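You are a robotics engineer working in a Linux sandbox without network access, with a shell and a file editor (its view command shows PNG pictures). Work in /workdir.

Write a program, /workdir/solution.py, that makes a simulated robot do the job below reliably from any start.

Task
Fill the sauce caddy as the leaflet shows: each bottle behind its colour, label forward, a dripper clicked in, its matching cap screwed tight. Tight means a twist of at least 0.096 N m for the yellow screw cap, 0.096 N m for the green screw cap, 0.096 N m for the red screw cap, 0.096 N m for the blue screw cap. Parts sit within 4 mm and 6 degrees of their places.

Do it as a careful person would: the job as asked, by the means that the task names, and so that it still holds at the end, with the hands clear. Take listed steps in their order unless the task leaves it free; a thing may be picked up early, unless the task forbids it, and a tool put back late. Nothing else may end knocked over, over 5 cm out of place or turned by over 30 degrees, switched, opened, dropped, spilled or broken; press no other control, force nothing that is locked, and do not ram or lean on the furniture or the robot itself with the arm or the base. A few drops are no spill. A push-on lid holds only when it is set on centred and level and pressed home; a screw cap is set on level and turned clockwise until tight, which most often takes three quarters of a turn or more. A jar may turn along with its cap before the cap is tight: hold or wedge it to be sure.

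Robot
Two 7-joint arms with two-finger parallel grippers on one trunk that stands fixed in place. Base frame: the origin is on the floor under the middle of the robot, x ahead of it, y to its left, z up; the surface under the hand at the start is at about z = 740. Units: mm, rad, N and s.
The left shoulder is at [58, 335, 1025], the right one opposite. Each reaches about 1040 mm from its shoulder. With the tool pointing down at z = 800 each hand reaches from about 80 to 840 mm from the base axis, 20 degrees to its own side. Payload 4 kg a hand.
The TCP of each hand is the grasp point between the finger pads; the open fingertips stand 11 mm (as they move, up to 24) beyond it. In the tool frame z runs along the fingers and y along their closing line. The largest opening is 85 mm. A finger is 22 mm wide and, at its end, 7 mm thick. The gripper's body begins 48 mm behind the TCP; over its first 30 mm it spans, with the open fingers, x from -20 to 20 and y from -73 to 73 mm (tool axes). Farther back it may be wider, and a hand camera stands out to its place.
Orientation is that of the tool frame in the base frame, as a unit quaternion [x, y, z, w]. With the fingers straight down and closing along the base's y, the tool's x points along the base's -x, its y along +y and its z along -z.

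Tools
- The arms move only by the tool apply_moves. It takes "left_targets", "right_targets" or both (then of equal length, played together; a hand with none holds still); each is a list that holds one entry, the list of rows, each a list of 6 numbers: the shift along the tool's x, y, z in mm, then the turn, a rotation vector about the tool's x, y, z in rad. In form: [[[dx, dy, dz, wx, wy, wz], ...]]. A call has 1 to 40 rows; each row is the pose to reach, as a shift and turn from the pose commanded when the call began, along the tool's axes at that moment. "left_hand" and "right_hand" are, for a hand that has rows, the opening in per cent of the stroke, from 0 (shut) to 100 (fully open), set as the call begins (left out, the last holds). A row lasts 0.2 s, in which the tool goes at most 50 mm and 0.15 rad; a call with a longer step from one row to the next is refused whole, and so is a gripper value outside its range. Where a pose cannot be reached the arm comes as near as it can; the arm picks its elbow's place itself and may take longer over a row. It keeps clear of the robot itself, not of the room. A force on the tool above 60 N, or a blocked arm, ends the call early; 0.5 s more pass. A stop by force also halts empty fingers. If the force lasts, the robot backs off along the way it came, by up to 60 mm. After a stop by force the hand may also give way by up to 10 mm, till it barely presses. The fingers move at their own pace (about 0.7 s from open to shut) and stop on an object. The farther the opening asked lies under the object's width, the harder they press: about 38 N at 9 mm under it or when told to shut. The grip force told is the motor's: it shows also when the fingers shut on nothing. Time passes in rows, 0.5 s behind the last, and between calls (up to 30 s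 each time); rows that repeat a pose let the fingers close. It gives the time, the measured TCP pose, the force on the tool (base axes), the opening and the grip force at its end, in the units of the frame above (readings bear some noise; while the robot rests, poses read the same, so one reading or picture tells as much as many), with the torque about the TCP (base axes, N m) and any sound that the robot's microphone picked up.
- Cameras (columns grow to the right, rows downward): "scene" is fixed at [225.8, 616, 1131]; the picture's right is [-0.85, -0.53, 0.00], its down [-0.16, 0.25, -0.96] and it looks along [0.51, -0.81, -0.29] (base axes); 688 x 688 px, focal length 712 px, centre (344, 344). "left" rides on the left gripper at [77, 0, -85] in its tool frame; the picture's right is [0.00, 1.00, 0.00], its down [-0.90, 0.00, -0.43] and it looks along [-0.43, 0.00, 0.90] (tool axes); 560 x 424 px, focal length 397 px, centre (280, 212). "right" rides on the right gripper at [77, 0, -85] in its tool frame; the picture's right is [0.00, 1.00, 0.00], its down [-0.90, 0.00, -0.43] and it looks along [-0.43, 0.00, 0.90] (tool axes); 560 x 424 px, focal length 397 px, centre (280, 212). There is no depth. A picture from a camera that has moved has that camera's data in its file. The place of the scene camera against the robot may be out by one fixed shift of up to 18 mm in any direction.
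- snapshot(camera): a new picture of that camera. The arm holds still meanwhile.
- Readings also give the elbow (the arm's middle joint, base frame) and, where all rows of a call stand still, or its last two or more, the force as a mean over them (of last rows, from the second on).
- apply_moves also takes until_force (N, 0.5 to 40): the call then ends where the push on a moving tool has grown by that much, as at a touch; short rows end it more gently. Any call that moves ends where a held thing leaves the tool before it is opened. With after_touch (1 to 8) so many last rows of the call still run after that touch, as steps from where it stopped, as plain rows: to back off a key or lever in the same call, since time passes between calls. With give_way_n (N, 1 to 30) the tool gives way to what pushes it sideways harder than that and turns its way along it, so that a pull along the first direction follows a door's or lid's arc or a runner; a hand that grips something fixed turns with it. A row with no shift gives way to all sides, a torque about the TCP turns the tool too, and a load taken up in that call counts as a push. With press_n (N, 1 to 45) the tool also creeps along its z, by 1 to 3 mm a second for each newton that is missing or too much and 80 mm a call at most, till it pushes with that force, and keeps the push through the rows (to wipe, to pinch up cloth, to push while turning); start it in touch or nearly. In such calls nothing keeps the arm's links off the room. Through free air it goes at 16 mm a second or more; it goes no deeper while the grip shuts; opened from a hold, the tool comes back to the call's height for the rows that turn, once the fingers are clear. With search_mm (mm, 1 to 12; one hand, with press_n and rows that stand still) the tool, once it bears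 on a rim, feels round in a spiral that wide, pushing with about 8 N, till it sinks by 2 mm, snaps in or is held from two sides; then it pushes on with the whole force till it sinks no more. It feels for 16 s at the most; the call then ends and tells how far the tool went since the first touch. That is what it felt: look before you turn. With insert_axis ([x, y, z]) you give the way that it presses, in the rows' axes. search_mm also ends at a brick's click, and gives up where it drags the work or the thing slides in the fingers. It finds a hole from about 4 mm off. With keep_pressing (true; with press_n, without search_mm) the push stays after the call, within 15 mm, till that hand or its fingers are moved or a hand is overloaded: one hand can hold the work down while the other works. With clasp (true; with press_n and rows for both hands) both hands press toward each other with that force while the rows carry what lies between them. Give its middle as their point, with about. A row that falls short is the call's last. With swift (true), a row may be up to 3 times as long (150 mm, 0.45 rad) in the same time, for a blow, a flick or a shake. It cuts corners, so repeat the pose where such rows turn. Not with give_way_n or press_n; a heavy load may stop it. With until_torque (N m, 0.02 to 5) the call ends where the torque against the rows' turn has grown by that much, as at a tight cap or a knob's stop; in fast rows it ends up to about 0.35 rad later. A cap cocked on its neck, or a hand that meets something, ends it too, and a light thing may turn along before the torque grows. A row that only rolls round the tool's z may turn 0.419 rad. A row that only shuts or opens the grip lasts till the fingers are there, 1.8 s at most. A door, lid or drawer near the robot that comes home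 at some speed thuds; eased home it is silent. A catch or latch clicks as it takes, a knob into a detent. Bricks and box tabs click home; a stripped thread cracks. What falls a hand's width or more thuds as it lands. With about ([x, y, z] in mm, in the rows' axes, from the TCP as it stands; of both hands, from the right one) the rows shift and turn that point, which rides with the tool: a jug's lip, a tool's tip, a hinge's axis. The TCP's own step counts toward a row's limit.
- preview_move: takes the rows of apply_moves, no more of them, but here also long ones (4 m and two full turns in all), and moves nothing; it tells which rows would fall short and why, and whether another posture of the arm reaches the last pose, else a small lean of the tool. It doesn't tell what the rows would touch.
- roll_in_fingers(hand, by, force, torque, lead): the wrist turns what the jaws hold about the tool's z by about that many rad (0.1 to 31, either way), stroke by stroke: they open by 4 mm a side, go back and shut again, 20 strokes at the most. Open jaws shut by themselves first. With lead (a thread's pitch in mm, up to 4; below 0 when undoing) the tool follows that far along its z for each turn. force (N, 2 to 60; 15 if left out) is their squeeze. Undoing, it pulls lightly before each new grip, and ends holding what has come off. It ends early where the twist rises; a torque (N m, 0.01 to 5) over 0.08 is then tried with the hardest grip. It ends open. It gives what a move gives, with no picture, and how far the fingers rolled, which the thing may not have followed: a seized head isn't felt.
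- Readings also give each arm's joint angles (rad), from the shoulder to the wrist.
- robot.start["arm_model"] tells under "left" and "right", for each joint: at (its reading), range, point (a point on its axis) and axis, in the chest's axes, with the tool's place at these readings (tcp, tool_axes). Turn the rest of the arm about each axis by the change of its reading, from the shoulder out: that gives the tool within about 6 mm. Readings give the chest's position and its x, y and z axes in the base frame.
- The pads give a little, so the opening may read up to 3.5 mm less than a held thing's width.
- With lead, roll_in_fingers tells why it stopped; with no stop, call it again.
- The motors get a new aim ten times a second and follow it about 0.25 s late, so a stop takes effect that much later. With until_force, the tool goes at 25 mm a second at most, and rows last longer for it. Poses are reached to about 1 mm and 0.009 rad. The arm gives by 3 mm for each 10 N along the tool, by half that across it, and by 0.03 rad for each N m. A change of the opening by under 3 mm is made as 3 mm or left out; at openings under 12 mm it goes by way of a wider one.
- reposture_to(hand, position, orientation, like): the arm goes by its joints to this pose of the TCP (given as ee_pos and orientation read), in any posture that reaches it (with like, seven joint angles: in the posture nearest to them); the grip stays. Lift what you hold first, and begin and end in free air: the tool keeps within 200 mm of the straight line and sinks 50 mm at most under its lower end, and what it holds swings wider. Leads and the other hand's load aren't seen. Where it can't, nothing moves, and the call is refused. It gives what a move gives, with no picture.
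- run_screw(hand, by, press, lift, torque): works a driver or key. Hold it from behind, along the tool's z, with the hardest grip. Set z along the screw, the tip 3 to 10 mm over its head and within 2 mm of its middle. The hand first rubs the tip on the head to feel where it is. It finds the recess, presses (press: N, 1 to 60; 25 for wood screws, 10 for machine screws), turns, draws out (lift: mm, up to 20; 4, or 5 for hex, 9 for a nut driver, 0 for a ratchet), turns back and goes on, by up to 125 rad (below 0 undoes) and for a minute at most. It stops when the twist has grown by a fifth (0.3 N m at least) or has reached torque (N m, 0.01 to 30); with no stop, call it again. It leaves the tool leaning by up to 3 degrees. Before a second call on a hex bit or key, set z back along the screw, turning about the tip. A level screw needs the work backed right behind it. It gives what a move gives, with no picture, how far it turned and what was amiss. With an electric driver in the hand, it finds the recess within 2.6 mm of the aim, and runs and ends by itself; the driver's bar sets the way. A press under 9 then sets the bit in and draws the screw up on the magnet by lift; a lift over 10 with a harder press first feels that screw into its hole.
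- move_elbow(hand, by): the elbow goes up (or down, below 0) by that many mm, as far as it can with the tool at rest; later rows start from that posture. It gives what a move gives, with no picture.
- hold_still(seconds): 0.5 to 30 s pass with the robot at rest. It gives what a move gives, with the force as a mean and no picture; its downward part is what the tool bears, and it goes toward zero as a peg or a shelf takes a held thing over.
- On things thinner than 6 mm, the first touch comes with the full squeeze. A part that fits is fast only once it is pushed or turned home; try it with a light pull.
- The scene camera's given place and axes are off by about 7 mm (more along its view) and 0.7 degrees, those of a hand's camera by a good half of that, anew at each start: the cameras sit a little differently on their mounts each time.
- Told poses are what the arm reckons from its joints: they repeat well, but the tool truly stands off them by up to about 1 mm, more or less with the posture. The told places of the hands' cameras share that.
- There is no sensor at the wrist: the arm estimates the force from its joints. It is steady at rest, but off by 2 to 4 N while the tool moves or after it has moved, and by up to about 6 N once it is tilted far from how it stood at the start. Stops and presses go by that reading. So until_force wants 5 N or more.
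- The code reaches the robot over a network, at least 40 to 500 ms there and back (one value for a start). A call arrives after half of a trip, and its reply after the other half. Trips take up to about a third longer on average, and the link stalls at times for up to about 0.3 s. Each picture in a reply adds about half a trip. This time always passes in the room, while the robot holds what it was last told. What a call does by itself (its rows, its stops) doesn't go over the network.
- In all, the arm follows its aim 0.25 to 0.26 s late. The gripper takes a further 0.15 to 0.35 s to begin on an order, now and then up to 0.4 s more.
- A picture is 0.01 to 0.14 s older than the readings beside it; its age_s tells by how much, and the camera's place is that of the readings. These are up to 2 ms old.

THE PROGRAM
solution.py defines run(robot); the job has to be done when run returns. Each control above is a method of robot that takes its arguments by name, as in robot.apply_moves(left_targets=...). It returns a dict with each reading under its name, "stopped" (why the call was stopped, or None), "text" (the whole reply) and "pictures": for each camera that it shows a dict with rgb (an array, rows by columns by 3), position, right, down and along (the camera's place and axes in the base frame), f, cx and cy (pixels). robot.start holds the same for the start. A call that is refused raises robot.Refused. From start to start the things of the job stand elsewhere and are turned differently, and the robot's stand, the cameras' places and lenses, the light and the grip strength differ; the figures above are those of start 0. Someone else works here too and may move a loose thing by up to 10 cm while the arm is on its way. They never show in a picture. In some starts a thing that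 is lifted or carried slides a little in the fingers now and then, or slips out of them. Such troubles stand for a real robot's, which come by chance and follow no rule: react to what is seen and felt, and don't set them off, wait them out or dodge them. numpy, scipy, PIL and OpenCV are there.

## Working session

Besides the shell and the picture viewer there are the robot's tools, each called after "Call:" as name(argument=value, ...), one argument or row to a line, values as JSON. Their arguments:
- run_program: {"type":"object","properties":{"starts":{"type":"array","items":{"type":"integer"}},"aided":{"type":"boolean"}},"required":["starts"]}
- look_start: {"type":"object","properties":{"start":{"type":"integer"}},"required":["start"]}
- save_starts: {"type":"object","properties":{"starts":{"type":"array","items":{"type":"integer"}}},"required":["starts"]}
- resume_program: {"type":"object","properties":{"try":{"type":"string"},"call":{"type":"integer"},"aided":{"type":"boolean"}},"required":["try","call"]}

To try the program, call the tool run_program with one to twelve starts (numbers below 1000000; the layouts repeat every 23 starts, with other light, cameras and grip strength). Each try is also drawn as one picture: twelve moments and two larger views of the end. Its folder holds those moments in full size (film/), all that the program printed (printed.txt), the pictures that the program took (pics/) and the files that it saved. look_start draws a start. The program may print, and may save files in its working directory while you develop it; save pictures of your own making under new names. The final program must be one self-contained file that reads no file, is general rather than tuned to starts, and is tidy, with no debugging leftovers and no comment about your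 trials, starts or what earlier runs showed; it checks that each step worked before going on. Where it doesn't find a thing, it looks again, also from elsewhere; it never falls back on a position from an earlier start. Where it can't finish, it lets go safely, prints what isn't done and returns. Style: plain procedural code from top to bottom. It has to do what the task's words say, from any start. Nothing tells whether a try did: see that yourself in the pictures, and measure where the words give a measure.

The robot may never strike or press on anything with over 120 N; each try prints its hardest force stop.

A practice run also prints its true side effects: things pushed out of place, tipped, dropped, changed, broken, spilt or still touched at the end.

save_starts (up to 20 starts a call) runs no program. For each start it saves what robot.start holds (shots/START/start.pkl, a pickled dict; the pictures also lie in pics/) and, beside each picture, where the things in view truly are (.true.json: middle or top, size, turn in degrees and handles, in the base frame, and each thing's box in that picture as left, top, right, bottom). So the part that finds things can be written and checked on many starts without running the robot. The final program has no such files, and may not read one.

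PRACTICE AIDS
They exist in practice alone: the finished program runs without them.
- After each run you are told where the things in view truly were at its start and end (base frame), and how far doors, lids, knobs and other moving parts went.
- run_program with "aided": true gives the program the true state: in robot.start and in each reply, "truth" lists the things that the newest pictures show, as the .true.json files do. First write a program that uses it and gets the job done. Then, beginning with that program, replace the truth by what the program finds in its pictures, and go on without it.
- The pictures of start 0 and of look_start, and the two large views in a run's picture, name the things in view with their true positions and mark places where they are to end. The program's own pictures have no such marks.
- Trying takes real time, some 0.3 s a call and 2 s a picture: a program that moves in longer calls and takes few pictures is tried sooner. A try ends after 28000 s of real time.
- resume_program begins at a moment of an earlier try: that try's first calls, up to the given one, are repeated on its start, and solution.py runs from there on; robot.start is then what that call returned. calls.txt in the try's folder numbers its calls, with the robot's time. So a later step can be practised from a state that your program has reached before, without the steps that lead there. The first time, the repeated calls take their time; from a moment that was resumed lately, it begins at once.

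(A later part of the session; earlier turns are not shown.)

```bash
cd /workdir; grep -E "fallen|lying|turn|PRINT|aside|bottle (y|g|r|b)|ELBOW|EXTRA|into (b|n)|cap done" runs/032_start220/notes.txt | cut -c1-150; n=$(grep "lying grip" runs/032_start220/notes.txt | head -1 | cut -d/ -f1); sed -n "$n,$((n+32))p" runs/032_start220/moves.txt | sed -E 's/ T\[[^]]*\]//' | cut -c1-170
```

```text
34/10 bottle blue ([ 673.91 -317.47  109.  ] 8.108)
41/12 bottle yellow ([ 774.12 -293.71  109.  ] -0.113)
56/16 fallen? [ 647 -194   28] [ 647. -193.   30.] 174 0.628
81/22 into bottle True [0.5  0.15 0.14] [796.1  -91.7   87.17] (4.200 1.200 0.100)
116/29 into bottle True [-0.41 -0.62  3.04] [757.8  109.    90.57] (2.300 1.700 -1.200)
127/31 fallen? [ 647.11 -193.2    30.  ] [ 647.11 -193.2    30.  ] 174 0.642
127/31 lying grip [ 646.96 -193.4    30.  ] 174.940 [ 638.99 -192.7    29.  ] -5.060 45
147/31 into bottle True [ 0.   -0.1   2.07] [ 660.   -250.1    53.07] (2.300 1.900 -1.500)
185/41 bottle red ([ 670.54 -249.73  109.  ] -179.664)
185/41 aside (91.028 red [ 670 -190    0] -40 95.000)
206/43 into neck True [-0.46 -1.09  0.47] [ 666.1  -196.    124.47] (1.600 0.700 0.600)
219/46 aside (0.642 red [ 670 -190    0] -30 84.302)
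239/48 into neck True [-0.1   0.67 -0.13] [ 666.4  -194.2   123.87] (1.900 0.300 1.600)
274/56 into bottle True [-0.26  0.76 -0.02] [782.8  -23.7   86.97] (2.800 1.700 0.200)
309/62 EXTRA heard: snap
340/67 EXTRA heard: snap
372/72 EXTRA heard: snap
405/77 EXTRA heard: snap
530/82 cap done yellow 13 11 0.400 42 145.081 ()
659/87 cap done green 13 11 0.533 42 145.185 ()
785/92 cap done red 13 11 0.562 42 145.402 ()
915/97 cap done blue 13 11 0.476 42 145.226 ()
916/97 PRINT Done: four bottles are in their pockets, with drippers clicked in and caps tight.
161 apply t399.3 [683.8, -205.4, 1032.2] F[3.9, -0.1, -0.8] w85.3 0.0 J[0.894, 1.103, 1.862, 1.356, -1.407, 1.571, 0.607] E[308.0, -44.0, 1209.0]  
162 apply t400.8 [683.3, -116.8, 1031.5] F[2.4, -0.2, 0.6] w85.3 0.1 J[0.991, 1.138, 1.871, 1.255, -1.419, 1.571, 0.445] E[281.9, -16.3, 1196.0]  
164 apply t402.6 [677.7, -31.0, 1031.5] F[2.5, 0.1, -0.8] w85.3 0.1 J[1.068, 1.15, 1.85, 1.166, -1.454, 1.552, 0.398] E[258.0, 2.2, 1191.0]  
165 apply t404.9 [671.8, 55.7, 1033.2] F[1.6, 0.2, -0.7] w85.3 0.1 J[1.11, 1.164, 1.826, 1.042, -1.51, 1.525, 0.354] E[245.2, 11.9, 1186.1]  
167 apply t406.7 [612.3, 75.1, 1031.9] F[1.8, 0.7, -0.6] w85.3 0.0 J[1.279, 1.166, 1.88, 1.215, -1.468, 1.527, 0.377] E[184.8, 39.1, 1185.0]  
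168 apply t408.0 [552.2, 96.3, 1032.3] F[2.7, 0.0, -0.1] w85.3 0.1 J[1.436, 1.18, 1.941, 1.328, -1.422, 1.539, 0.351] E[125.9, 56.0, 1180.0]  
170 apply t410.6 [551.0, -0.7, 1031.6] F[3.3, 0.4, 1.0] w85.3 0.0 J[1.424, 1.145, 1.984, 1.555, -1.372, 1.534, 0.532] E[130.0, 49.0, 1193.1]  
171 apply t412.1 [550.0, -99.4, 1030.9] F[2.8, 1.0, -0.5] w85.3 0.1 J[1.361, 1.098, 2.025, 1.737, -1.332, 1.517, 0.705] E[152.0, 36.1, 1211.1]  
173 apply t419.0 [590.3, -150.7, 991.6] F[2.4, 0.1, -0.7] w85.3 0.0 J[1.248, 1.141, 1.943, 1.852, -1.48, 1.408, 0.878] E[194.9, 30.9, 1195.0]  
174 apply t420.3 [629.1, -202.7, 951.5] F[3.5, 1.4, 0.6] w85.3 0.1 J[1.117, 1.197, 1.84, 1.941, -1.684, 1.328, 1.066] E[245.0, 18.1, 1172.0]  
175 apply t421.6 [668.0, -253.6, 911.6] F[3.5, 2.4, -0.9] w85.3 0.0 J[0.969, 1.276, 1.724, 1.983, -1.927, 1.299, 1.225] E[300.1, -4.0, 1141.0]  
177 apply t423.5 [604.5, -255.6, 912.0] F[3.0, 0.7, -0.8] w85.3 0.0 J[1.028, 1.216, 1.792, 2.07, -1.738, 1.363, 1.243] E[276.2, 3.2, 1164.9]  
178 apply t424.9 [540.5, -257.6, 911.6] F[2.8, 1.2, -0.6] w85.3 0.1 J[1.077, 1.157, 1.859, 2.124, -1.529, 1.428, 1.262] E[255.9, 4.9, 1188.2]  
180 apply t427.3 [590.6, -209.7, 912.2] F[3.7, 0.4, -0.9] w85.3 0.1 J[1.091, 1.206, 1.806, 1.946, -1.571, 1.41, 1.089] E[254.2, 15.0, 1168.9]  
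181 apply t428.6 [640.1, -159.0, 911.7] F[2.7, 0.7, -0.7] w85.3 0.1 J[1.073, 1.243, 1.758, 1.745, -1.606, 1.396, 0.946] E[262.0, 16.0, 1154.1]  
183 apply t431.2 [640.3, -255.2, 912.1] F[2.9, 0.8, 0.1] w85.3 0.0 J[0.934, 1.22, 1.759, 1.819, -1.606, 1.403, 1.047] E[305.9, -18.1, 1164.0]  
184 apply t432.8 [640.2, -353.5, 910.8] F[3.1, 1.4, -0.5] w85.3 0.1 J[0.756, 1.201, 1.742, 1.836, -1.611, 1.412, 1.131] E[356.0, -69.0, 1170.9]  
186 apply t434.6 [649.2, -318.8, 911.6] F[2.4, 0.5, -0.7] w56.5 0.1 J[0.925, 1.295, 1.81, 1.857, -1.611, 1.281, 0.78] E[315.1, -12.9, 1134.0]  
187 apply t436.7 [657.4, -285.4, 911.9] F[2.9, 0.8, -0.3] w56.5 0.1 J[1.051, 1.403, 1.864, 1.808, -1.543, 1.19, 0.363] E[279.0, 24.0, 1089.1]  
188 apply t438.0 [665.9, -251.7, 912.2] F[3.7, 1.3, -0.2] w56.5 0.0 J[1.114, 1.541, 1.951, 1.663, -1.405, 1.213, -0.134] E[258.0, 40.9, 1030.9]  
190 apply t440.1 [666.5, -245.3, 911.5] F[3.4, 1.2, -0.1] w34.4 0.1 J[1.119, 1.536, 1.946, 1.658, -1.403, 1.216, -0.136] E[256.1, 41.9, 1033.7]  
191 apply t442.2 [666.5, -245.4, 877.3] F[3.4, 0.5, -0.3] w34.4 0.1 J[1.126, 1.592, 1.906, 1.681, -1.454, 1.182, -0.143] E[252.9, 43.9, 1010.0]  
192 apply t443.3 [665.9, -244.4, 870.5] F[3.5, 1.3, -0.2] w34.4 0.1 J[1.129, 1.6, 1.897, 1.681, -1.454, 1.176, -0.161] E[252.0, 44.0, 1006.0]  
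193 apply t444.4 [666.6, -246.0, 866.4] F[3.5, 1.2, -0.6] w34.4 0.1 J[1.129, 1.604, 1.888, 1.688, -1.466, 1.166, -0.145] E[252.0, 44.1, 1004.0]  
195 apply t446.3 [666.5, -245.9, 866.3] F[3.4, 0.9, -0.6] w19.9 43.5 J[1.129, 1.606, 1.888, 1.689, -1.468, 1.166, -0.145] E[252.0, 44.1, 1004.0]  
196 apply t448.4 [666.3, -245.2, 957.4] F[2.8, 1.2, -3.4] w19.9 43.9 J[1.107, 1.457, 1.997, 1.606, -1.333, 1.265, -0.136] E[259.9, 37.9, 1066.1]  
197 apply t449.9 [666.4, -236.6, 957.2] F[3.5, 1.2, -3.1] w19.9 43.7 J[1.138, 1.398, 1.946, 1.766, -1.517, 1.187, 0.291] E[247.1, 41.1, 1091.0]  
198 apply t451.4 [665.9, -228.6, 957.0] F[3.2, 1.1, -3.1] w19.9 43.9 J[1.107, 1.312, 1.888, 1.871, -1.698, 1.229, 0.733] E[254.9, 29.0, 1126.1]  
199 apply t453.0 [667.0, -220.3, 957.2] F[2.4, 0.7, -3.4] w19.9 44.2 J[1.025, 1.239, 1.829, 1.915, -1.827, 1.353, 1.119] E[278.9, 5.1, 1156.1]  
200 apply t454.5 [666.2, -211.7, 956.2] F[2.8, 0.3, -3.3] w19.9 43.8 J[0.915, 1.189, 1.763, 1.885, -1.869, 1.515, 1.433] E[309.8, -26.9, 1175.9]  
201 apply t456.0 [666.8, -203.9, 956.9] F[2.6, -0.1, -2.5] w19.9 43.9 J[0.782, 1.155, 1.684, 1.791, -1.868, 1.681, 1.674] E[344.0, -65.8, 1189.0]  
202 apply t457.6 [667.2, -194.4, 957.0] F[1.9, 0.2, -2.0] w19.9 43.6 J[0.654, 1.066, 1.499, 1.639, -1.763, 1.714, 1.883] E[360.9, -113.0, 1222.9]  
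203 apply t460.9 [666.4, -194.1, 893.2] F[1.9, 0.3, -1.3] w19.9 43.4 J[0.642, 1.155, 1.421, 1.705, -1.845, 1.67, 1.981] E[376.9, -106.0, 1189.2]  
```

```bash
cd /workdir; ls; cat src/build.sh; wc src/main.py; cat src/main.py | sed -n 1,420p
```

```text
__pycache__
dev
pics
runs
shots
solution.py
src
start0
tmp
#!/bin/bash
cd /workdir/src
if [ "$1" = final ]; then grep -v '#D$' main.py > ../solution.py; else cat main.py devtail.py > ../solution.py; fi
python -m py_compile ../solution.py
 1260  7302 57676 src/main.py
"""Fill the sauce caddy: bottles into their pockets, drippers clicked in, caps screwed tight.

The right hand does the work. It leans forward to reach the caddy, with its camera on top and
looking down at what it grips. Positions are in mm along the base axes, with z counted from the
table top. Angles are in degrees. A check that fails raises RuntimeError, and the step is tried again.
"""
import cv2
import numpy as np
from scipy import ndimage
from scipy.optimize import least_squares, linear_sum_assignment
from scipy.spatial.transform import Rotation

UP = np.array([0.0, 0.0, 1.0])
COLOURS = ("yellow", "green", "red", "blue")
TRIES = 8

# The arm and the room.
SHOULDER = np.array([58.0, -335.0, 1025.0])
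WRIST_LENGTH = 309.5
WRIST_SPAN = (270, 722)
WRIST_LIMIT_Y = -365
FINGERTIP = [-11, 0, 24]
TUCKED = [1.1, 1.1, 1.45, 1.75, -1.6, 0.9, 0.8]
PITCHES = (42, 45, 48, 51, 54, 57)
TRANSIT = 215
HOVER = 170

# The parts.
CADDY_TOP = 36
POCKET_FLOOR = 10
POCKET_SIDES = (102, 34, -34, -102)
BOTTLE_MIDDLE = 43
BOTTLE_SHOULDER = 80
BOTTLE_RING = 109
BOTTLE_TOP = 116
NECK_TOP = POCKET_FLOOR + BOTTLE_TOP
DRIPPER_IN_STAND = 32
DRIPPER_LENGTH = 24
DRIPPER_TOP = NECK_TOP + 16
CAP_HEIGHT = 34
CAP_RADIUS = 14.25
THREAD_START = NECK_TOP + 26
THREAD_PITCH = 3
CAP_TOP = NECK_TOP + 20.5
THREAD_TURN = 730
TIGHT = 0.096

# Grips: the TCP's height, how far it stays behind the part's axis, the opening and the part's width.
GRIPS = {"bottle": (77, 7, 56, 42), "neck": (124, 6, 34, 20.5), "dripper": (44.5, 8, 24, 13.5),
         "cap": (38, 6, 42, 28.5)}
LYING_GRIP = 29
SCREW_GRIP = 22.5
MOST_SAG = 8

# The spacing and number of the places to try, along a spiral, while a part bears on the rim of its seat.
NUDGES = {"bottle": (0.8, 6), "neck": (0.8, 6), "dripper": (0.9, 12), "cap": (0.45, 25)}

# Colours as (red against green, blue against both, lightness), relative to the table's wood.
TAG_TINTS = np.array([[0.02, -0.85, 0.05], [-0.7, 0.07, -0.08], [0.85, -0.22, -0.1], [-0.42, 0.97, -0.1]])
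CAP_TINTS = np.array([[0.02, -0.42, 0.09], [-0.5, 0.16, -0.03], [0.47, 0.0, 0.03], [-0.26, 0.68, -0.02]])
SAUCE_TINTS = np.array([[0.1, -0.58, -0.12], [-0.28, -0.04, -0.11], [0.52, -0.16, -0.16], [0.03, 0.1, -0.24]])
WHITE_TINT = np.array([-0.13, 0.26, 0.16])

state = {}


# ---------------------------------------------------------------- geometry

def heading(yaw):
    return np.array([np.cos(np.radians(yaw)), np.sin(np.radians(yaw)), 0.0])


def yaw_matrix(yaw):
    return np.array([heading(yaw), heading(yaw + 90), UP]).T


def attitude(yaw, pitch):
    """The tool's axes with the fingers leaning by pitch from straight down toward yaw."""
    return yaw_matrix(yaw) @ Rotation.from_euler("y", -pitch, degrees=True).as_matrix() @ np.diag([1.0, -1, -1])


def yaw_of(tool):
    return np.degrees(np.arctan2(tool[1, 2], tool[0, 2]))


def camera_hangs(tool):
    """Whether the hand is rolled over, with its camera underneath."""
    return tool[2, 0] < -0.2


def at_height(point, z):
    return np.array([point[0], point[1], z], float)


def apart(a, b):
    return np.hypot(a[0] - b[0], a[1] - b[1])


def wrapped(angle, period=360):
    return (angle + period / 2) % period - period / 2


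def circle(radius, n=48):
    """An outline: rows of (point, outward normal)."""
    normals = np.array([heading(360 * i / n) for i in range(n)])
    return np.stack([radius * normals, normals], 1)


def rectangle(x, y, deep, wide, corner, spacing=2.0):
    rows = []
    for side in range(4):
        out, along = heading(90 * side), heading(90 * side + 90)
        reach, length = (deep, wide) if side % 2 == 0 else (wide, deep)
        for t in np.linspace(-1, 1, max(3, int((length - 2 * corner) / spacing))):
            rows.append([[x, y, 0] + out * reach / 2 + along * t * (length / 2 - corner), out])
    return np.array(rows)


def turned(outline, yaw):
    return (outline @ yaw_matrix(yaw).T).transpose(1, 0, 2)


def level_grid(centre, half, step):
    n = np.round(np.broadcast_to(half, 2) / step).astype(int)
    x, y = np.meshgrid(np.arange(-n[0], n[0] + 1) * step, np.arange(-n[1], n[1] + 1) * step, indexing="ij")
    return np.stack([x, y, 0 * x], -1) + centre


TAGS = np.concatenate([rectangle(-34, y, 14, 44, 2) for y in POCKET_SIDES])
POCKETS = np.concatenate([rectangle(8, y, 43, 43, 7) for y in POCKET_SIDES])
CADDY = np.concatenate([TAGS, POCKETS, rectangle(0, 0, 110, 290, 6, 3)])
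SQUARE = rectangle(0, 0, 40.5, 40.5, 7, 1.5)
RING = circle(10.8)
NECK = np.concatenate([circle(6.1), RING])
CAP = circle(CAP_RADIUS)
HOLE = circle(1.7, 24)
NOZZLE = np.concatenate([HOLE, circle(6.5)])
LYING = np.concatenate([rectangle(0, 0, 80, 38, 2), rectangle(63, 0, 20, 18, 1, 1)])


def hand_boxes(opening):
    """The hand as boxes in the tool frame: rows of (one corner, the opposite corner), fingers first."""
    h = opening / 2
    tip = np.interp(h, [0, 12, 21, 26, 42.5], [24, 23.2, 21, 19.3, 11])
    half = np.array([[[-11, h, tip - 8], [11, h + 8, tip]],
                     [[-11, h, tip - 42], [11, h + 14, tip - 7]],
                     [[-14, h - 3, tip - 60], [14, h + 32, tip - 41]],
                     [[-20, 0, -60], [20, h + 38, -48]],
                     [[-20, 0, -95], [20, 73, -60]],
                     [[-55, 0, -160], [0, 30, -95]]])
    return np.stack([half, half * [1, -1, 1]], 1).reshape(-1, 2, 3)


def clearance(tcp, tool, opening, posts):
    """The gap between the hand and upright posts, given as rows of (x, y, radius, top)."""
    if not len(posts):
        return np.inf
    steps = np.stack(np.meshgrid(*[np.linspace(0, 1, n) for n in (5, 5, 7)]), -1).reshape(-1, 3)
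    points = np.concatenate([a + steps * (b - a) for a, b in hand_boxes(opening)]) @ tool.T + tcp
    posts = np.array(posts)
    beside = np.linalg.norm(points[:, None, :2] - posts[:, :2], axis=2) - posts[:, 2]
    return np.maximum(beside, points[:, 2:] - posts[:, 3]).min()


def reachable(tcp, tool):
    wrist = tcp - WRIST_LENGTH * tool[:, 2]
    span = np.linalg.norm(wrist + state["level"] * UP - SHOULDER)
    return WRIST_SPAN[0] < span < WRIST_SPAN[1] and wrist[1] > WRIST_LIMIT_Y


def hand_room(tcp, tool, opening, posts):
    """The hand's room at a pose that it comes to from above; negative if there is none."""
    if not (reachable(tcp, tool) and reachable(at_height(tcp, TRANSIT), tool)):
        return -99
    return clearance(tcp, tool, opening, posts) - 4


def free_radius(point, posts):
    return min(apart(point, post) - post[2] for post in posts)


def natural_yaw(point):
    return 0.7 * np.degrees(np.arctan2(point[1] - SHOULDER[1], point[0] - SHOULDER[0]))


def grip_point(kind, point, yaw):
    return at_height(point, GRIPS[kind][0]) - GRIPS[kind][1] * heading(yaw)


def in_caddy(ahead, side, z):
    centre, yaw = state["caddy"]
    return at_height(centre + yaw_matrix(yaw) @ [ahead, side, 0], z)


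def pocket(colour, z):
    return in_caddy(8, state["sides"][colour], z)


def bottle_posts(point, foot=0):
    return [[point[0], point[1], radius, foot + top] for radius, top in ((27, 83), (20, 93), (11.5, BOTTLE_TOP))]


def table_posts(skip=None):
    """All that is known to stand on the table, but for what stands at skip."""
    posts = [[*in_caddy(x, y, 0)[:2], 20, CADDY_TOP] for x in (-39, 0, 39) for y in np.linspace(-129, 129, 12)]
    posts += [[*point[:2], 14.5, CAP_HEIGHT] for point in state["caps"].values()]
    for point in state["drippers"]:
        posts += [[*point[:2], 7, DRIPPER_IN_STAND], [*point[:2], 32, 16]]
    for point, _ in state["bottles"].values():
        posts += bottle_posts(point)
    for point, yaw in state["fallen"]:
        posts += [[*(point + along * heading(yaw))[:2], 24, 42] for along in (-24, 0, 24, 54)]
    return [post for post in posts if skip is None or apart(post, skip) > 8]


# ---------------------------------------------------------------- moving

def tool_pose():
    reply = state["reply"]
    return reply["right_ee_pos"] - state["level"] * UP, Rotation.from_quat(reply["right_orientation"]).as_matrix()


def opening():
    return state["reply"]["right_gripper_width"]


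def rows_from(tcp, tool, poses):
    return [[np.r_[(p - tcp) @ tool, Rotation.from_matrix(tool.T @ r).as_rotvec()].tolist() for p, r in poses]]


def line(start, end, step, ease=False):
    """Poses from start to end, at most step mm and 0.13 rad apart."""
    twist = Rotation.from_matrix(start[1].T @ end[1]).as_rotvec()
    n = max(np.linalg.norm(end[0] - start[0]) / step, np.linalg.norm(twist) / 0.13, 1) * (1.5 if ease else 1)
    t = np.linspace(0, 1, int(np.ceil(n)) + 1)[1:]
    return [(start[0] + s * (end[0] - start[0]), start[1] @ Rotation.from_rotvec(s * twist).as_matrix())
            for s in (t * t * (3 - 2 * t) if ease else t)]


def play(robot, origin, poses, width=None, **options):
    """Run through poses. The origin is the measured pose in free air and the last aim in contact."""
    if width is not None:
        options["right_hand"] = float(np.clip(width / 0.85, 0, 100))
    reply = robot.apply_moves(right_targets=rows_from(*origin, poses), **options)
    state["reply"] = reply
    state["aim"] = tool_pose() if reply["stopped"] else poses[-1]
    state["clicked"] |= "heard: snap" in reply["text"] or "heard: click" in reply["text"]
    if state["held"] and opening() < GRIPS[state["held"]["kind"]][3] - 4.5:
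        kind, state["held"] = state["held"]["kind"], None
        raise RuntimeError(f"the {kind} slipped out of the fingers")
    if reply["stopped"] and "until_force" not in options:
        raise RuntimeError(f"the arm was stopped: {reply['stopped']}")
    return reply


def move(robot, tcp, tool=None, step=40, width=None):
    start = tool_pose()
    play(robot, start, line(start, (tcp, start[1] if tool is None else tool), step, ease=True), width)
    if np.linalg.norm(tool_pose()[0] - tcp) > 6:
        raise RuntimeError("the arm fell short of its aim")


def set_fingers(robot, width):
    play(robot, state["aim"], [state["aim"]], width)


def tuck_elbow(robot, least=55):
    """Keep the elbow swung inward, away from the wall on the right, and low enough for the wrist to stay bent."""
    tcp, tool = tool_pose()
    reply = state["reply"]
    axis = tcp + state["level"] * UP - WRIST_LENGTH * tool[:, 2] - SHOULDER
    axis /= np.linalg.norm(axis)
    elbow = reply["right_elbow"] - SHOULDER
    elbow -= axis * (elbow @ axis)
    inward = np.cross(UP, axis) / np.linalg.norm(np.cross(UP, axis))
    swivel = np.degrees(np.arctan2(elbow @ inward, elbow @ np.cross(axis, inward)))
    bend = reply["right_joint angles"][5]
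    goal = min(max(least, swivel + 70 * (0.9 - bend)), 88)
    if swivel < 25 or bend < 0.35: note("ELBOW OUT", swivel, bend)  #D
    if (swivel < 5 or bend < 0.1) and tcp[2] > HOVER - 10:
        state["reply"] = robot.reposture_to(hand="right", position=list(reply["right_ee_pos"]),
                                            orientation=list(reply["right_orientation"]), like=TUCKED)
    elif 5 <= swivel < goal - 12:
        by = np.linalg.norm(elbow) * (heading(goal)[0] - heading(swivel)[0])
        state["reply"] = robot.move_elbow(hand="right", by=float(by))


def rise(robot, height=TRANSIT):
    tcp, _ = tool_pose()
    if tcp[2] < height - 3:
        move(robot, at_height(tcp, height), step=20 if state["held"] else 40)


def travel(robot, tcp, tool, width=None):
    """Go to a pose from above, crossing the table over everything that stands on it."""
    height = TRANSIT if state["held"] or state["topped"] else HOVER
    rise(robot, height)
    if camera_hangs(tool) != camera_hangs(tool_pose()[1]):
        move(robot, at_height(tool_pose()[0], TRANSIT), attitude(0, 45) @ yaw_matrix(90))
    tuck_elbow(robot)
    start, end = tool_pose(), (at_height(tcp, max(tcp[2], height)), tool)
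    twist = Rotation.from_matrix(start[1].T @ tool).as_rotvec()
    legs = int(np.ceil(max(np.linalg.norm(end[0] - start[0]) / 100, np.linalg.norm(twist) / 0.3, 0.1)))
    for s in np.arange(1, legs + 1) / legs:
        move(robot, start[0] + s * (end[0] - start[0]), start[1] @ Rotation.from_rotvec(s * twist).as_matrix(),
             width=width)
        tuck_elbow(robot)
    if tcp[2] < height:
        move(robot, tcp, tool)


def lower_to_touch(robot, depth, force=7, step=2.5):
    """Go straight down until the hand or its load bears on something; tell whether it did."""
    start = tool_pose()
    poses = line(start, (start[0] - depth * UP, start[1]), max(step, depth / 38))
    return bool(play(robot, start, poses, until_force=force)["stopped"])


def settle(robot, tcp, tool):
    """Come down to a pose from above in shrinking steps, each of which takes out the error of the one before."""
    drop = tool_pose()[0][2] - tcp[2] - 12
    if drop > 5 and lower_to_touch(robot, drop, 10, 5):
        raise RuntimeError("something was in the hand's way")
    for above, step in ((5, 6), (0, 4)):
        move(robot, tcp + above * UP, tool, step)
    note("settle", tool_pose()[0] - tcp, np.degrees(Rotation.from_matrix(tool_pose()[1] @ tool.T).as_rotvec()))  #D


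def feel_seat(robot, tcp, tool, above):
    """Lower the held part until it bears; gives how far the TCP then stands over the height of its aim."""
    settle(robot, tcp + above * UP, tool)
    touched = lower_to_touch(robot, above + 16)
    note("into", state["held"]["kind"], touched, tool_pose()[0] - tcp, tool_pose()[0], state["reply"]["right_ft_force"])  #D
    if not touched or tool_pose()[0][2] < tcp[2] - 5:
        raise RuntimeError(f"the {state['held']['kind']} met nothing where its seat should be")
    return tool_pose()[0][2] - tcp[2]


def lower_into(robot, tcp, tool, above, slack):
    """Tell whether the held part went into its seat: to within slack of the aim, or well below the seat's rim."""
    spacing, count = NUDGES[state["held"]["kind"]]
    aims = [tcp + spacing * np.sqrt(k) * heading(yaw_of(tool) + 42.5 + 137.5 * k) for k in range(count)]
    heights = []
    for aim in aims:
        heights.append(feel_seat(robot, aim, tool, above))
        if heights[-1] < max(slack, max(heights) - slack - 1):
            return True
    return feel_seat(robot, aims[np.argmin(heights)], tool, above) < max(heights) - slack - 1


def take(robot, kind):
    set_fingers(robot, 0)
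    width = opening()
    if abs(width - GRIPS[kind][3]) > 3.5:
        set_fingers(robot, GRIPS[kind][2])
        raise RuntimeError(f"the fingers closed to {width} mm instead of on the {kind}")
    state["held"] = {"kind": kind, "from": tool_pose()}


def release(robot, width):
    state["held"] = None
    set_fingers(robot, width)
    move(robot, tool_pose()[0] + 25 * UP, step=15)


def set_down(robot, tcp, tool):
    """Stand the held part down by touch, which starts high for a bottle, as it may hang low in the fingers."""
    kind = state["held"]["kind"]
    above = 40 if kind == "bottle" else 16
    travel(robot, at_height(tcp, TRANSIT), tool)
    lower_into(robot, tcp, tool, above, 3.5 if kind == "dripper" else above + 4)
    release(robot, GRIPS[kind][2])


def let_go(robot):
    """Put what the hand holds back where it came from, or else straight down, and lift the open hand clear."""
    for attempt in range(4):
        try:
            if state["held"] and attempt < 3:
                set_down(robot, *state["held"]["from"])
            elif state["held"]:
                lower_to_touch(robot, 180)
            if state["reply"]["right_finger_force"] > 5:
                release(robot, opening() + 9)
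            rise(robot)
            return
        except (RuntimeError, robot.Refused) as reason:
            print("While letting go:", reason)


def recover(robot, reason):
    print("Trying again:", reason)
    state["failures"] += 1
    let_go(robot)


def get_ready(robot):
    """Park the left hand and roll the right one so that its camera comes out on top."""
    start = (robot.start["left_ee_pos"] * np.ones(3), Rotation.from_quat(robot.start["left_orientation"]).as_matrix())
    robot.apply_moves(left_targets=rows_from(*start, line(start, (np.array([300, 330, 1200]), start[1]), 40)))
    for _ in range(2):
        rows = [[0, 0, 0, 0, 0, np.pi / 8 * i] for i in range(1, 5)]
        state["reply"] = robot.apply_moves(right_targets=[rows], right_hand=100)
    note(list(state["reply"]))  #D


# ---------------------------------------------------------------- pictures

def camera(pic, mount=None):
    mount = state["mount"] if mount is None else mount
    position = pic["position"] + pic["axes"] @ mount[:3] - state["level"] * UP
    return position, pic["axes"] @ Rotation.from_rotvec(mount[3:]).as_matrix()


def project(pic, points, mount=None):
    position, axes = camera(pic, mount)
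    q = (points - position) @ axes
    return q[..., :2] / np.maximum(q[..., 2:], 1.0) * pic["f"] + pic["centre"]
```

```bash
cd /workdir; sed -n 420,860p src/main.py
```

```text
def place_hand(pic):
    """Work out the hand's pose from the camera's, and which pixels the fingers leave clear."""
    told = np.mean(state["told"], 0)
    pic["tool"] = pic["axes"] @ told[:, :3].T
    pic["tcp"] = pic["position"] - state["level"] * UP - pic["tool"] @ told[:, 3]
    state["eye"] = (camera(pic)[0] - pic["tcp"]) @ pic["tool"]
    hidden = np.zeros(pic["rgb"].shape[:2], np.uint8)
    for box in hand_boxes(pic["opening"])[:8]:
        corners = np.stack(np.meshgrid(*box.T), -1).reshape(-1, 3) @ pic["tool"].T + pic["tcp"]
        cv2.fillConvexPoly(hidden, cv2.convexHull(np.round(project(pic, corners)).astype(np.int32)), 1)
    pic["clear"] = 1 - cv2.dilate(hidden, np.ones((3, 3), np.uint8)).astype(np.float32)


def look(robot):
    raw = robot.snapshot(camera="right")["pictures"]["right"]
    left, _, right = np.linalg.svd(np.array([raw["right"], raw["down"], raw["along"]], float).T)
    pic = {"rgb": np.asarray(raw["rgb"], np.float32), "position": np.array(raw["position"], float),
           "axes": left @ right, "f": raw["f"], "centre": np.array([raw["cx"], raw["cy"]]) - 0.5, "opening": opening()}
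    tcp, tool = tool_pose()
    state["told"].append(tool.T @ np.c_[pic["axes"], pic["position"] - state["level"] * UP - tcp])
    place_hand(pic)
    keep(pic)  #D
    return pic


def look_from(robot, point, height, yaw, pitch, width=85):
    """Take a picture with the TCP at a height and the camera over a point, or as far behind it as its lean asks."""
    height += 8 * (state["failures"] % 3)
    for turn in sorted(range(-60, 61, 5), key=abs):
        tool = attitude(yaw + turn, pitch)
        eye = tool @ state["eye"]
        behind = (height + eye[2] - point[2]) * np.tan(np.radians(max(pitch - PITCHES[0], 0)))
        tcp = at_height(point - eye - behind * heading(yaw + turn), height)
        if reachable(tcp, tool):
            travel(robot, tcp, tool, None if state["held"] else width)
            return look(robot)
    raise RuntimeError("the camera cannot get there")


def sample(pic, points):
    """The colours at a grid of points in space, and which of them the picture shows."""
    pixels = project(pic, points).astype(np.float32)
    colours = cv2.remap(pic["rgb"], pixels, None, cv2.INTER_CUBIC, borderMode=cv2.BORDER_REPLICATE)
    return np.maximum(colours, 0), cv2.remap(pic["clear"], pixels, None, cv2.INTER_LINEAR) > 0.99


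def tint(pics, points):
    """The usual colour at some points, whatever the light; infinite where no picture shows them."""
    shown = [colours[seen] for colours, seen in (sample(pic, points.reshape(1, -1, 3)) for pic in pics)]
    red, green, blue = np.log(np.concatenate(shown) + 12).T
    if not len(red):
        return np.full(3, np.inf)
    return np.median([red - green, blue - (red + green) / 2, (red + green + blue) / 10], axis=1) - state["wood"]


def nearest_colour(value, tints):
    misses = np.linalg.norm(tints - value, axis=1)
    return COLOURS[misses.argmin()] if misses.min() < min(0.5, np.linalg.norm(value)) else None


def edge_field(colours, seen):
    """The direction of the edge at each point, as a doubled angle, fading out where edges are faint."""
    gx = ndimage.gaussian_filter(colours, (1, 1, 0), order=(1, 0, 0))
    gy = ndimage.gaussian_filter(colours, (1, 1, 0), order=(0, 1, 0))
    faint = 0.04 * (ndimage.gaussian_filter(colours.mean(2), 2) + 25)
    scale = ndimage.binary_erosion(seen, iterations=2) / ((gx ** 2 + gy ** 2).sum(2) + faint ** 2)
    return np.float32([(gx ** 2 - gy ** 2).sum(2) * scale, (2 * gx * gy).sum(2) * scale])


def outline_score(field, outline, yaw, step):
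    """For each place, how well the edges around it follow an outline: 1 at best."""
    points, normals = turned(outline, yaw)
    cells = np.round(points[:, :2] / step).astype(int)
    reach = np.abs(cells).max(0)
    score = 0
    for part, weight in zip(field, (normals[:, 0] ** 2 - normals[:, 1] ** 2, 2 * normals[:, 0] * normals[:, 1])):
        kernel = np.zeros(2 * reach + 1, np.float32)
        np.add.at(kernel, tuple((cells + reach).T), weight / len(cells))
        score = score + cv2.filter2D(part, -1, kernel, borderType=cv2.BORDER_CONSTANT)
    return score


def search(pic, outline, centre, within, step, yaws=(0,)):
    """The best place and yaw for a level outline near a centre, and its score."""
    grid = level_grid(centre, within + np.linalg.norm(outline[:, 0], axis=1).max() + 4 * step, step)
    field = edge_field(*sample(pic, grid))
    near = np.linalg.norm(grid - centre, axis=2) <= within
    scores = np.array([outline_score(field, outline, yaw, step) * near for yaw in yaws])
    k, i, j = np.unravel_index(scores.argmax(), scores.shape)
    return grid[i, j], yaws[k], scores[k, i, j]


def edge_offsets(pic, points, normals, reach):
    """How far along each normal the strongest edge lies, and whether there is one."""
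    t = np.linspace(-reach, reach, 25)
    colours, seen = sample(pic, points[:, None] + t[:, None] * normals[:, None])
    slope = np.linalg.norm(ndimage.gaussian_filter1d(colours, 1.5, axis=1, order=1, mode="nearest"), axis=2)
    best = slope.argmax(1)
    k = np.clip(best, 2, len(t) - 3)
    a, b, c = (slope[np.arange(len(k)), k + d] for d in (-1, 0, 1))
    offsets = t[k] + (t[1] - t[0]) * np.clip(0.5 * (c - a) / np.maximum(2 * b - a - c, 1e-6), -1, 1)
    return offsets, seen.all(1) & (k == best)


def refine(pic, outline, centre, yaw, reaches):
    """Fit a level outline to the edges near it; gives its centre, yaw and scale."""
    centre, scale = np.array(centre, float), 1.0
    for reach in reaches:
        arms, normals = turned(outline, yaw)
        offsets, good = edge_offsets(pic, centre + scale * arms, normals, reach)
        rows = np.c_[normals[:, :2], np.cross(arms, normals)[:, 2], (arms * normals).sum(1)]
        weight = good * 1.0
        for _ in range(6):
            change = np.linalg.solve(rows.T * weight @ rows + 0.01 * np.eye(4), rows.T * weight @ offsets)
            weight = good / (1 + ((offsets - rows @ change) / (0.15 * reach)) ** 2)
        centre[:2] += change[:2]
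        yaw += np.degrees(change[2])
        scale += change[3]
    return centre, yaw, scale


def true_place(pic, centre, scale):
    """Where an outline stands that looked larger by scale than it is."""
    eye = camera(pic)[0]
    return eye + (centre - eye) / scale


# ---------------------------------------------------------------- finding the parts

SURVEY = ((600, -280, 0, 36), (720, -290, 0, 25), (720, -110, 5, 25), (700, 70, 20, 28), (580, 110, 20, 28),
          (580, -90, 10, 28))


def survey(robot):
    """Pictures of the whole table, taken from a little elsewhere after each failure."""
    shift = 15 * (state["failures"] % 3)
    return [look_from(robot, np.array([x + shift, y + shift, 0]), 290 - 1.5 * shift, yaw, pitch)
            for x, y, yaw, pitch in SURVEY]


def spot(pics, outline, z, least, yaws=(0,)):
    """The places on the table, best first, where the pictures agree on an outline at a height."""
    grid = level_grid(np.array([690, -80, z]), (190, 380), 1)
    total, count = 0, 0
    for pic in pics:
        colours, seen = sample(pic, grid)
        field, weight = edge_field(colours, seen), ndimage.minimum_filter(seen, 15)
        total = total + weight * np.array([outline_score(field, outline, yaw, 1) for yaw in yaws])
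        count = count + weight
    score = total.max(0) / (count + 0.4)
    peaks = (score == ndimage.maximum_filter(score, 31)) & (score > least)
    note("spot", z, [(int(p[0]), int(p[1]), round(float(s), 2)) for s, p in sorted(zip(score[peaks], grid[peaks].tolist()), reverse=True)[:8]])  #D
    return list(grid[peaks][np.argsort(-score[peaks])])


def spot_small_parts(pics):
    state["caps"] = {}
    for point in spot(pics, CAP, CAP_HEIGHT, 0.33):
        colour = nearest_colour(tint(pics, point + circle(9)[:, 0]), CAP_TINTS)
        if colour:
            state["caps"].setdefault(colour, point)
    state["drippers"] = [point for point in spot(pics, NOZZLE, DRIPPER_IN_STAND, 0.33)
                         if np.linalg.norm(tint(pics, point + circle(4.2)[:, 0]) - WHITE_TINT) < 0.18][:4]
    note("small", state["caps"], state["drippers"])  #D


def see_caddy(pic, centre, within, yaws):
    """The caddy's centre, yaw and apparent scale in a picture, or None."""
    centre, yaw, score = search(pic, CADDY, at_height(centre, CADDY_TOP), within, 2, yaws)
    note("caddy score", score)  #D
    return refine(pic, TAGS, centre, yaw, (4, 2.5, 2)) if score > 0.25 else None


def tag_misses(pics):
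    """For each pocket's tag, how far its colour lies from each of the four."""
    tints = [tint(pics, in_caddy(-34, side, CADDY_TOP) + circle(4)[:, 0]) for side in POCKET_SIDES]
    return np.linalg.norm(np.array(tints)[:, None] - TAG_TINTS, axis=2)


def find_caddy(pics):
    """Find the caddy in the picture that shows it best, and read the order of its colours."""
    yaws = np.arange(-44, 45, 2)
    found = [search(pic, CADDY, np.array([750, 0, CADDY_TOP]), 190, 2, yaws) for pic in pics]
    best = np.argmax([score for _, _, score in found])
    state["caddy"] = refine(pics[best], TAGS, *found[best][:2], (4, 2.5, 2))[:2]
    misses = np.minimum(tag_misses(pics), 9)
    pockets, colours = linear_sum_assignment(misses)
    note("find caddy", state["caddy"], found[best][2], misses[pockets, colours])  #D
    if found[best][2] < 0.35 or misses[pockets, colours].max() > 0.5:
        raise RuntimeError("the caddy was not found")
    state["sides"] = {COLOURS[c]: POCKET_SIDES[p] for p, c in zip(pockets, colours)}


def edge_misses(pic, points, tangents, pixels, mount):
    at = project(pic, points, mount)
    along, off = project(pic, points + tangents, mount) - at, pixels - at
    return (along[:, 0] * off[:, 1] - along[:, 1] * off[:, 0]) / np.linalg.norm(along, axis=1)


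def see_fingers(pics):
    """The straight edges of the open finger pads: a blend of the pictures, points, tangents and pixels."""
    pic = dict(pics[0], rgb=np.mean([p["rgb"] for p in pics], 0), clear=np.ones_like(pics[0]["clear"]))
    half = pic["opening"] / 2
    rows = [[[-11, half, z], [0, -1, 0], [0, 0, 1]] for z in np.linspace(-6, 4, 12)]
    rows += [[[x, half, 11], [0, -1, 0], [1, 0, 0]] for x in np.linspace(-5, 5, 12)]
    points, normals, tangents = (np.concatenate([rows, np.array(rows) * [1, -1, 1]]) @ pic["tool"].T).transpose(1, 0, 2)
    shifts = np.stack(np.meshgrid(*[np.arange(-13, 14)] * 3), -1).reshape(-1, 1, 3) + pic["tcp"]
    outside, inside = (np.log(sample(pic, points + shifts + d * normals)[0].mean(2) + 12) for d in (0.6, -0.6))
    points = points + pic["tcp"]
    near = points - pic["tcp"] + shifts[(outside - inside).sum(1).argmax()]
    offsets, good = edge_offsets(pic, near, normals, 2)
    return pic, points[good], tangents[good], project(pic, near + offsets[:, None] * normals)[good]


def calibrate(pics):
    """Work out how the camera sits on its mount, and the table's height, from the fingers and the tags."""
    centre, yaw = state["caddy"]
    views = []
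    for pic in pics:
        place_hand(pic)
        seen = see_caddy(pic, centre, 14, yaw + np.arange(-1, 2))
        if seen:
            arms, normals = turned(TAGS, seen[1])
            offsets, good = edge_offsets(pic, seen[0] + seen[2] * arms, normals, 2)
            views.append((pic, TAGS[good], project(pic, seen[0] + seen[2] * arms + offsets[:, None] * normals)[good]))
    fingers = see_fingers(pics)

    def misses(x):
        parts = [4 * edge_misses(*fingers, x[:6])]
        for pic, outline, pixels in views:
            arms, normals = turned(outline, x[9])
            parts.append(edge_misses(pic, x[6:9] + arms + 0.1 * normals, np.cross(UP, normals), pixels, x[:6]))
        return np.concatenate(parts)

    fit = least_squares(misses, np.r_[state["mount"], centre, yaw], loss="soft_l1", f_scale=0.4,
                        x_scale=[1, 1, 1, 0.003, 0.003, 0.003, 1, 1, 1, 0.3])
    note("calibrate", len(views), fit.x[:3], np.degrees(fit.x[3:6]), fit.x[6:], np.median(np.abs(fit.fun)), np.abs(fit.fun[:len(fingers[1])]).mean() / 4)  #D
    if len(views) < 3 or len(fingers[1]) < 36 or np.percentile(np.abs(fit.fun), 75) > 1.2:
        raise RuntimeError("the camera's views did not agree")
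    state["mount"], state["caddy"] = fit.x[:6], (at_height(fit.x[6:9], CADDY_TOP), fit.x[9])
    state["level"] += fit.x[8] - CADDY_TOP
    for pic in pics:
        place_hand(pic)


def explore(robot):
    """Look over the whole table, find the caddy and set up the camera."""
    pics = survey(robot)
    state["wood"] = np.zeros(3)
    state["wood"] = tint(pics, level_grid(np.array([680, -150, 0]), (150, 270), 10))
    find_caddy(pics)
    yaw = state["caddy"][1]
    close = [look_from(robot, in_caddy(ahead, side, 0), HOVER, yaw + turn, 45)
             for ahead, side, turn in ((-110, 0, 0), (-70, 50, 20), (-70, -40, -10))]
    calibrate(pics + close)
    spot_small_parts(pics)
    state["survey"] = pics


def look_again(robot):
    """Look over the whole table once more for the caddy, the caps and the drippers."""
    pics = survey(robot)
    find_caddy(pics)
    spot_small_parts(pics)
    return pics


def measure_pocket(robot, colour, pitch):
    """Measure the caddy from where the hand will stand when it fills this pocket."""
    centre, yaw = state["caddy"]
    pic = look_from(robot, pocket(colour, 0) - 60 * heading(yaw), HOVER, yaw, pitch)
    seen = see_caddy(pic, centre, 20, yaw + np.arange(-6, 7, 2))
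    if not seen:
        raise RuntimeError("the caddy is not where it was")
    arm = yaw_matrix(seen[1]) @ [8, state["sides"][colour], 0]
    state["caddy"] = (seen[0] + (seen[2] - 1) * arm, seen[1])
    note("pocket", colour, pocket(colour, 0), seen[1], seen[2])  #D


def follow_caddy(colour, pic):
    """Take up the caddy's new place if a picture from afar shows that it has been moved."""
    centre, yaw = state["caddy"]
    before = pocket(colour, 0)
    seen = see_caddy(pic, centre, 20, yaw + np.arange(-6, 7, 2))
    if not seen:
        raise RuntimeError("the caddy is not where it was")
    state["caddy"] = (at_height(true_place(pic, seen[0], seen[2]), CADDY_TOP), seen[1])
    note("follow", pocket(colour, 0) - before, seen[1] - yaw, seen[2])  #D
    if apart(pocket(colour, 0), before) < 2.5:
        state["caddy"] = (centre, yaw)


def see_neck(pic, point, foot, within, least=0.62):
    """The axis of the open bottle that stands near a point, or None."""
    centre, _, score = search(pic, NECK, at_height(point, foot + BOTTLE_RING + 3), within, 0.6)
    note("neck score", score)  #D
    if score < least:
        return None
    return refine(pic, RING, at_height(centre, foot + BOTTLE_RING), 0, (1.6, 1, 0.8))[0]


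def see_square(pic, point):
    """The yaw of a side of the bottle that stands on the table at a point."""
    centre, yaw, _ = search(pic, SQUARE, at_height(point, BOTTLE_SHOULDER), 2, 0.6, np.arange(-45, 45, 3))
    return refine(pic, SQUARE, centre, yaw, (2.5, 2))[1]


def see_round(pic, outline, point, within, step, least=0.4):
    """The centre of a cap's or dripper's top near a point, or None."""
    centre, _, score = search(pic, outline, point, within, step)
    note("round score", score)  #D
    if score <= least:
        return None
    return refine(pic, HOLE if outline is NOZZLE else outline, centre, 0, (1.2, 0.8))[0]


def label_contrast(pic, point, yaw):
    """How strongly lines of print show on that side of a bottle which faces against yaw."""
    side, z = np.meshgrid(np.linspace(-9, 9, 37), np.linspace(35, 74, 79))
    face = at_height(point, 0) - 21 * heading(yaw) + side[..., None] * heading(yaw + 90) + z[..., None] * UP
    colours, seen = sample(pic, face)
    rows = np.log(colours + 12).mean(1)[seen.all(1)]
    if len(rows) < 30:
        return 0
    lines = ndimage.gaussian_filter1d(rows, 1, axis=0) - ndimage.gaussian_filter1d(rows, 6, axis=0)
    note("label", yaw, np.abs(lines).mean(0).max(), len(rows))  #D
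    return np.abs(lines).mean(0).max()


def find_label(robot, point, yaw):
    """Of a bottle's four sides, the yaw that looks squarely at the label: the far side's if no other shows print."""
    sides = sorted((wrapped(yaw + 90 * k) for k in range(4)), key=abs)
    for side in sides[:3]:
        eye = point - 100 * heading(side)
        eye[1] = max(eye[1], WRIST_LIMIT_Y + 10)
        if label_contrast(look_from(robot, eye, HOVER, natural_yaw(eye), 28), point, side) > 0.03:
            return side
    return sides[3]


def sauce_colour(pics, point):
    return nearest_colour(tint(pics, at_height(point, 88) + circle(15.5)[:, 0]), SAUCE_TINTS)


def see_fallen(robot, point):
    """The middle of the body and the yaw of the neck of a bottle that lies near a point, or None."""
    pic = look_from(robot, point, HOVER, natural_yaw(point), 30)
    centre, yaw, score = search(pic, LYING, at_height(point, 30), 40, 1, range(0, 360, 3))
    note("fallen?", point, centre, yaw, score)  #D
    return refine(pic, LYING, centre, yaw, (2, 1.5))[:2] if score > 0.53 else None


def loose_colours():
    return [colour for colour in COLOURS if state["stage"][colour] == "loose"]


def find_standing(robot, pics):
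    """Find the bottles that stand on the table, each with its axis and the yaw of its label."""
    colours, seated = loose_colours(), [pocket(colour, 0) for colour in COLOURS]
    points = [p for p in spot(pics, NECK, BOTTLE_TOP - 3, 0.25) if min(apart(p, q) for q in seated) > 60]
    points.sort(key=lambda p: sauce_colour(pics, p) is None)
    for point in points[:len(colours) + 4]:
        if len(state["bottles"]) == len(colours):
            return
        pic = look_from(robot, point, HOVER, natural_yaw(point), 42)
        point = see_neck(pic, point, 0, 25)
        if point is not None:
            colour = sauce_colour([pic], point)
            if colour in colours and colour not in state["bottles"]:
                state["bottles"][colour] = (point, find_label(robot, point, see_square(pic, point)))
                note("bottle", colour, state["bottles"][colour])  #D


def find_dropped(robot, pics):
    """Look for the bottles that do not stand on the table: in their own pockets, or lying on their sides."""
    necks = spot(pics, NECK, NECK_TOP - 3, 0.25)
    for colour in loose_colours():
        if colour not in state["bottles"] and any(apart(neck, pocket(colour, 0)) < 5 for neck in necks):
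            seated_neck(robot, colour, state["caddy"][1], pocket_pitch(colour))
            state["stage"][colour] = "bottle in"
    for point in spot(pics, LYING, 28, 0.28, range(0, 360, 10)):
        missing = len(loose_colours()) - len(state["bottles"]) - len(state["fallen"])
        seen = missing and free_radius(point, table_posts()) > 10 and see_fallen(robot, point)
        if seen:
            state["fallen"].append(seen)


def find_bottles(robot):
    pics = state.pop("survey", None) or look_again(robot)
    find_standing(robot, pics)
    if len(state["bottles"]) < len(loose_colours()):
        find_dropped(robot, pics)
    if loose_colours() and not state["bottles"] and not state["fallen"]:
        raise RuntimeError("no bottle was found")


# ---------------------------------------------------------------- bottles

def pocket_pitch(colour):
    """The steepest lean with which the hand can set a bottle into its pocket."""
    yaw = state["caddy"][1]
    for pitch in PITCHES:
        if all(reachable(pocket(colour, z) - 7 * heading(yaw), attitude(yaw, pitch)) for z in (85, TRANSIT)):
            return pitch
    raise RuntimeError(f"the {colour} pocket is out of reach")


def body_room(colour, point, yaw, posts):
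    """The hand's room to grip a bottle by its sides, label toward the wrist; negative if there is none."""
    tcp, tool = grip_point("bottle", point, yaw), attitude(yaw, pocket_pitch(colour))
    return hand_room(tcp, tool, GRIPS["bottle"][2], posts) if -50 < yaw < 60 else -99


def placing_room(colour):
    """The hand's room to take a bottle as it stands and set it into its pocket."""
    point, yaw = state["bottles"][colour]
    others = [post for c, (p, _) in state["bottles"].items() if c != colour for post in bottle_posts(p)]
    caddy_yaw = state["caddy"][1]
    tcp = grip_point("bottle", pocket(colour, 0), caddy_yaw) + POCKET_FLOOR * UP
    return min(body_room(colour, point, yaw, table_posts(point)),
               clearance(tcp, attitude(caddy_yaw, pocket_pitch(colour)), 50, others) - 4)


def reach_for_bottle(robot, colour, kind, hand_yaw, pitch):
    """Check a bottle's place from above and from between the fingers, then grip it."""
    known, yaw = state["bottles"][colour]
    pic = look_from(robot, known, HOVER, hand_yaw, pitch, GRIPS["bottle"][2])
    point = see_neck(pic, known, 0, 10)
    if point is None or apart(point, known) > 4 or abs(wrapped(see_square(pic, point) - yaw, 90)) > 5:
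        raise RuntimeError(f"the {colour} bottle is not where it was")
    tool = attitude(hand_yaw, pitch)
    travel(robot, at_height(grip_point(kind, point, hand_yaw), HOVER), tool, GRIPS[kind][2])
    settle(robot, grip_point(kind, point, hand_yaw), tool)
    if see_neck(look(robot), point, 0, 2.5, 0.4) is None:
        raise RuntimeError(f"the {colour} bottle is not between the fingers")
    take(robot, kind)
    del state["bottles"][colour]
    return point
```

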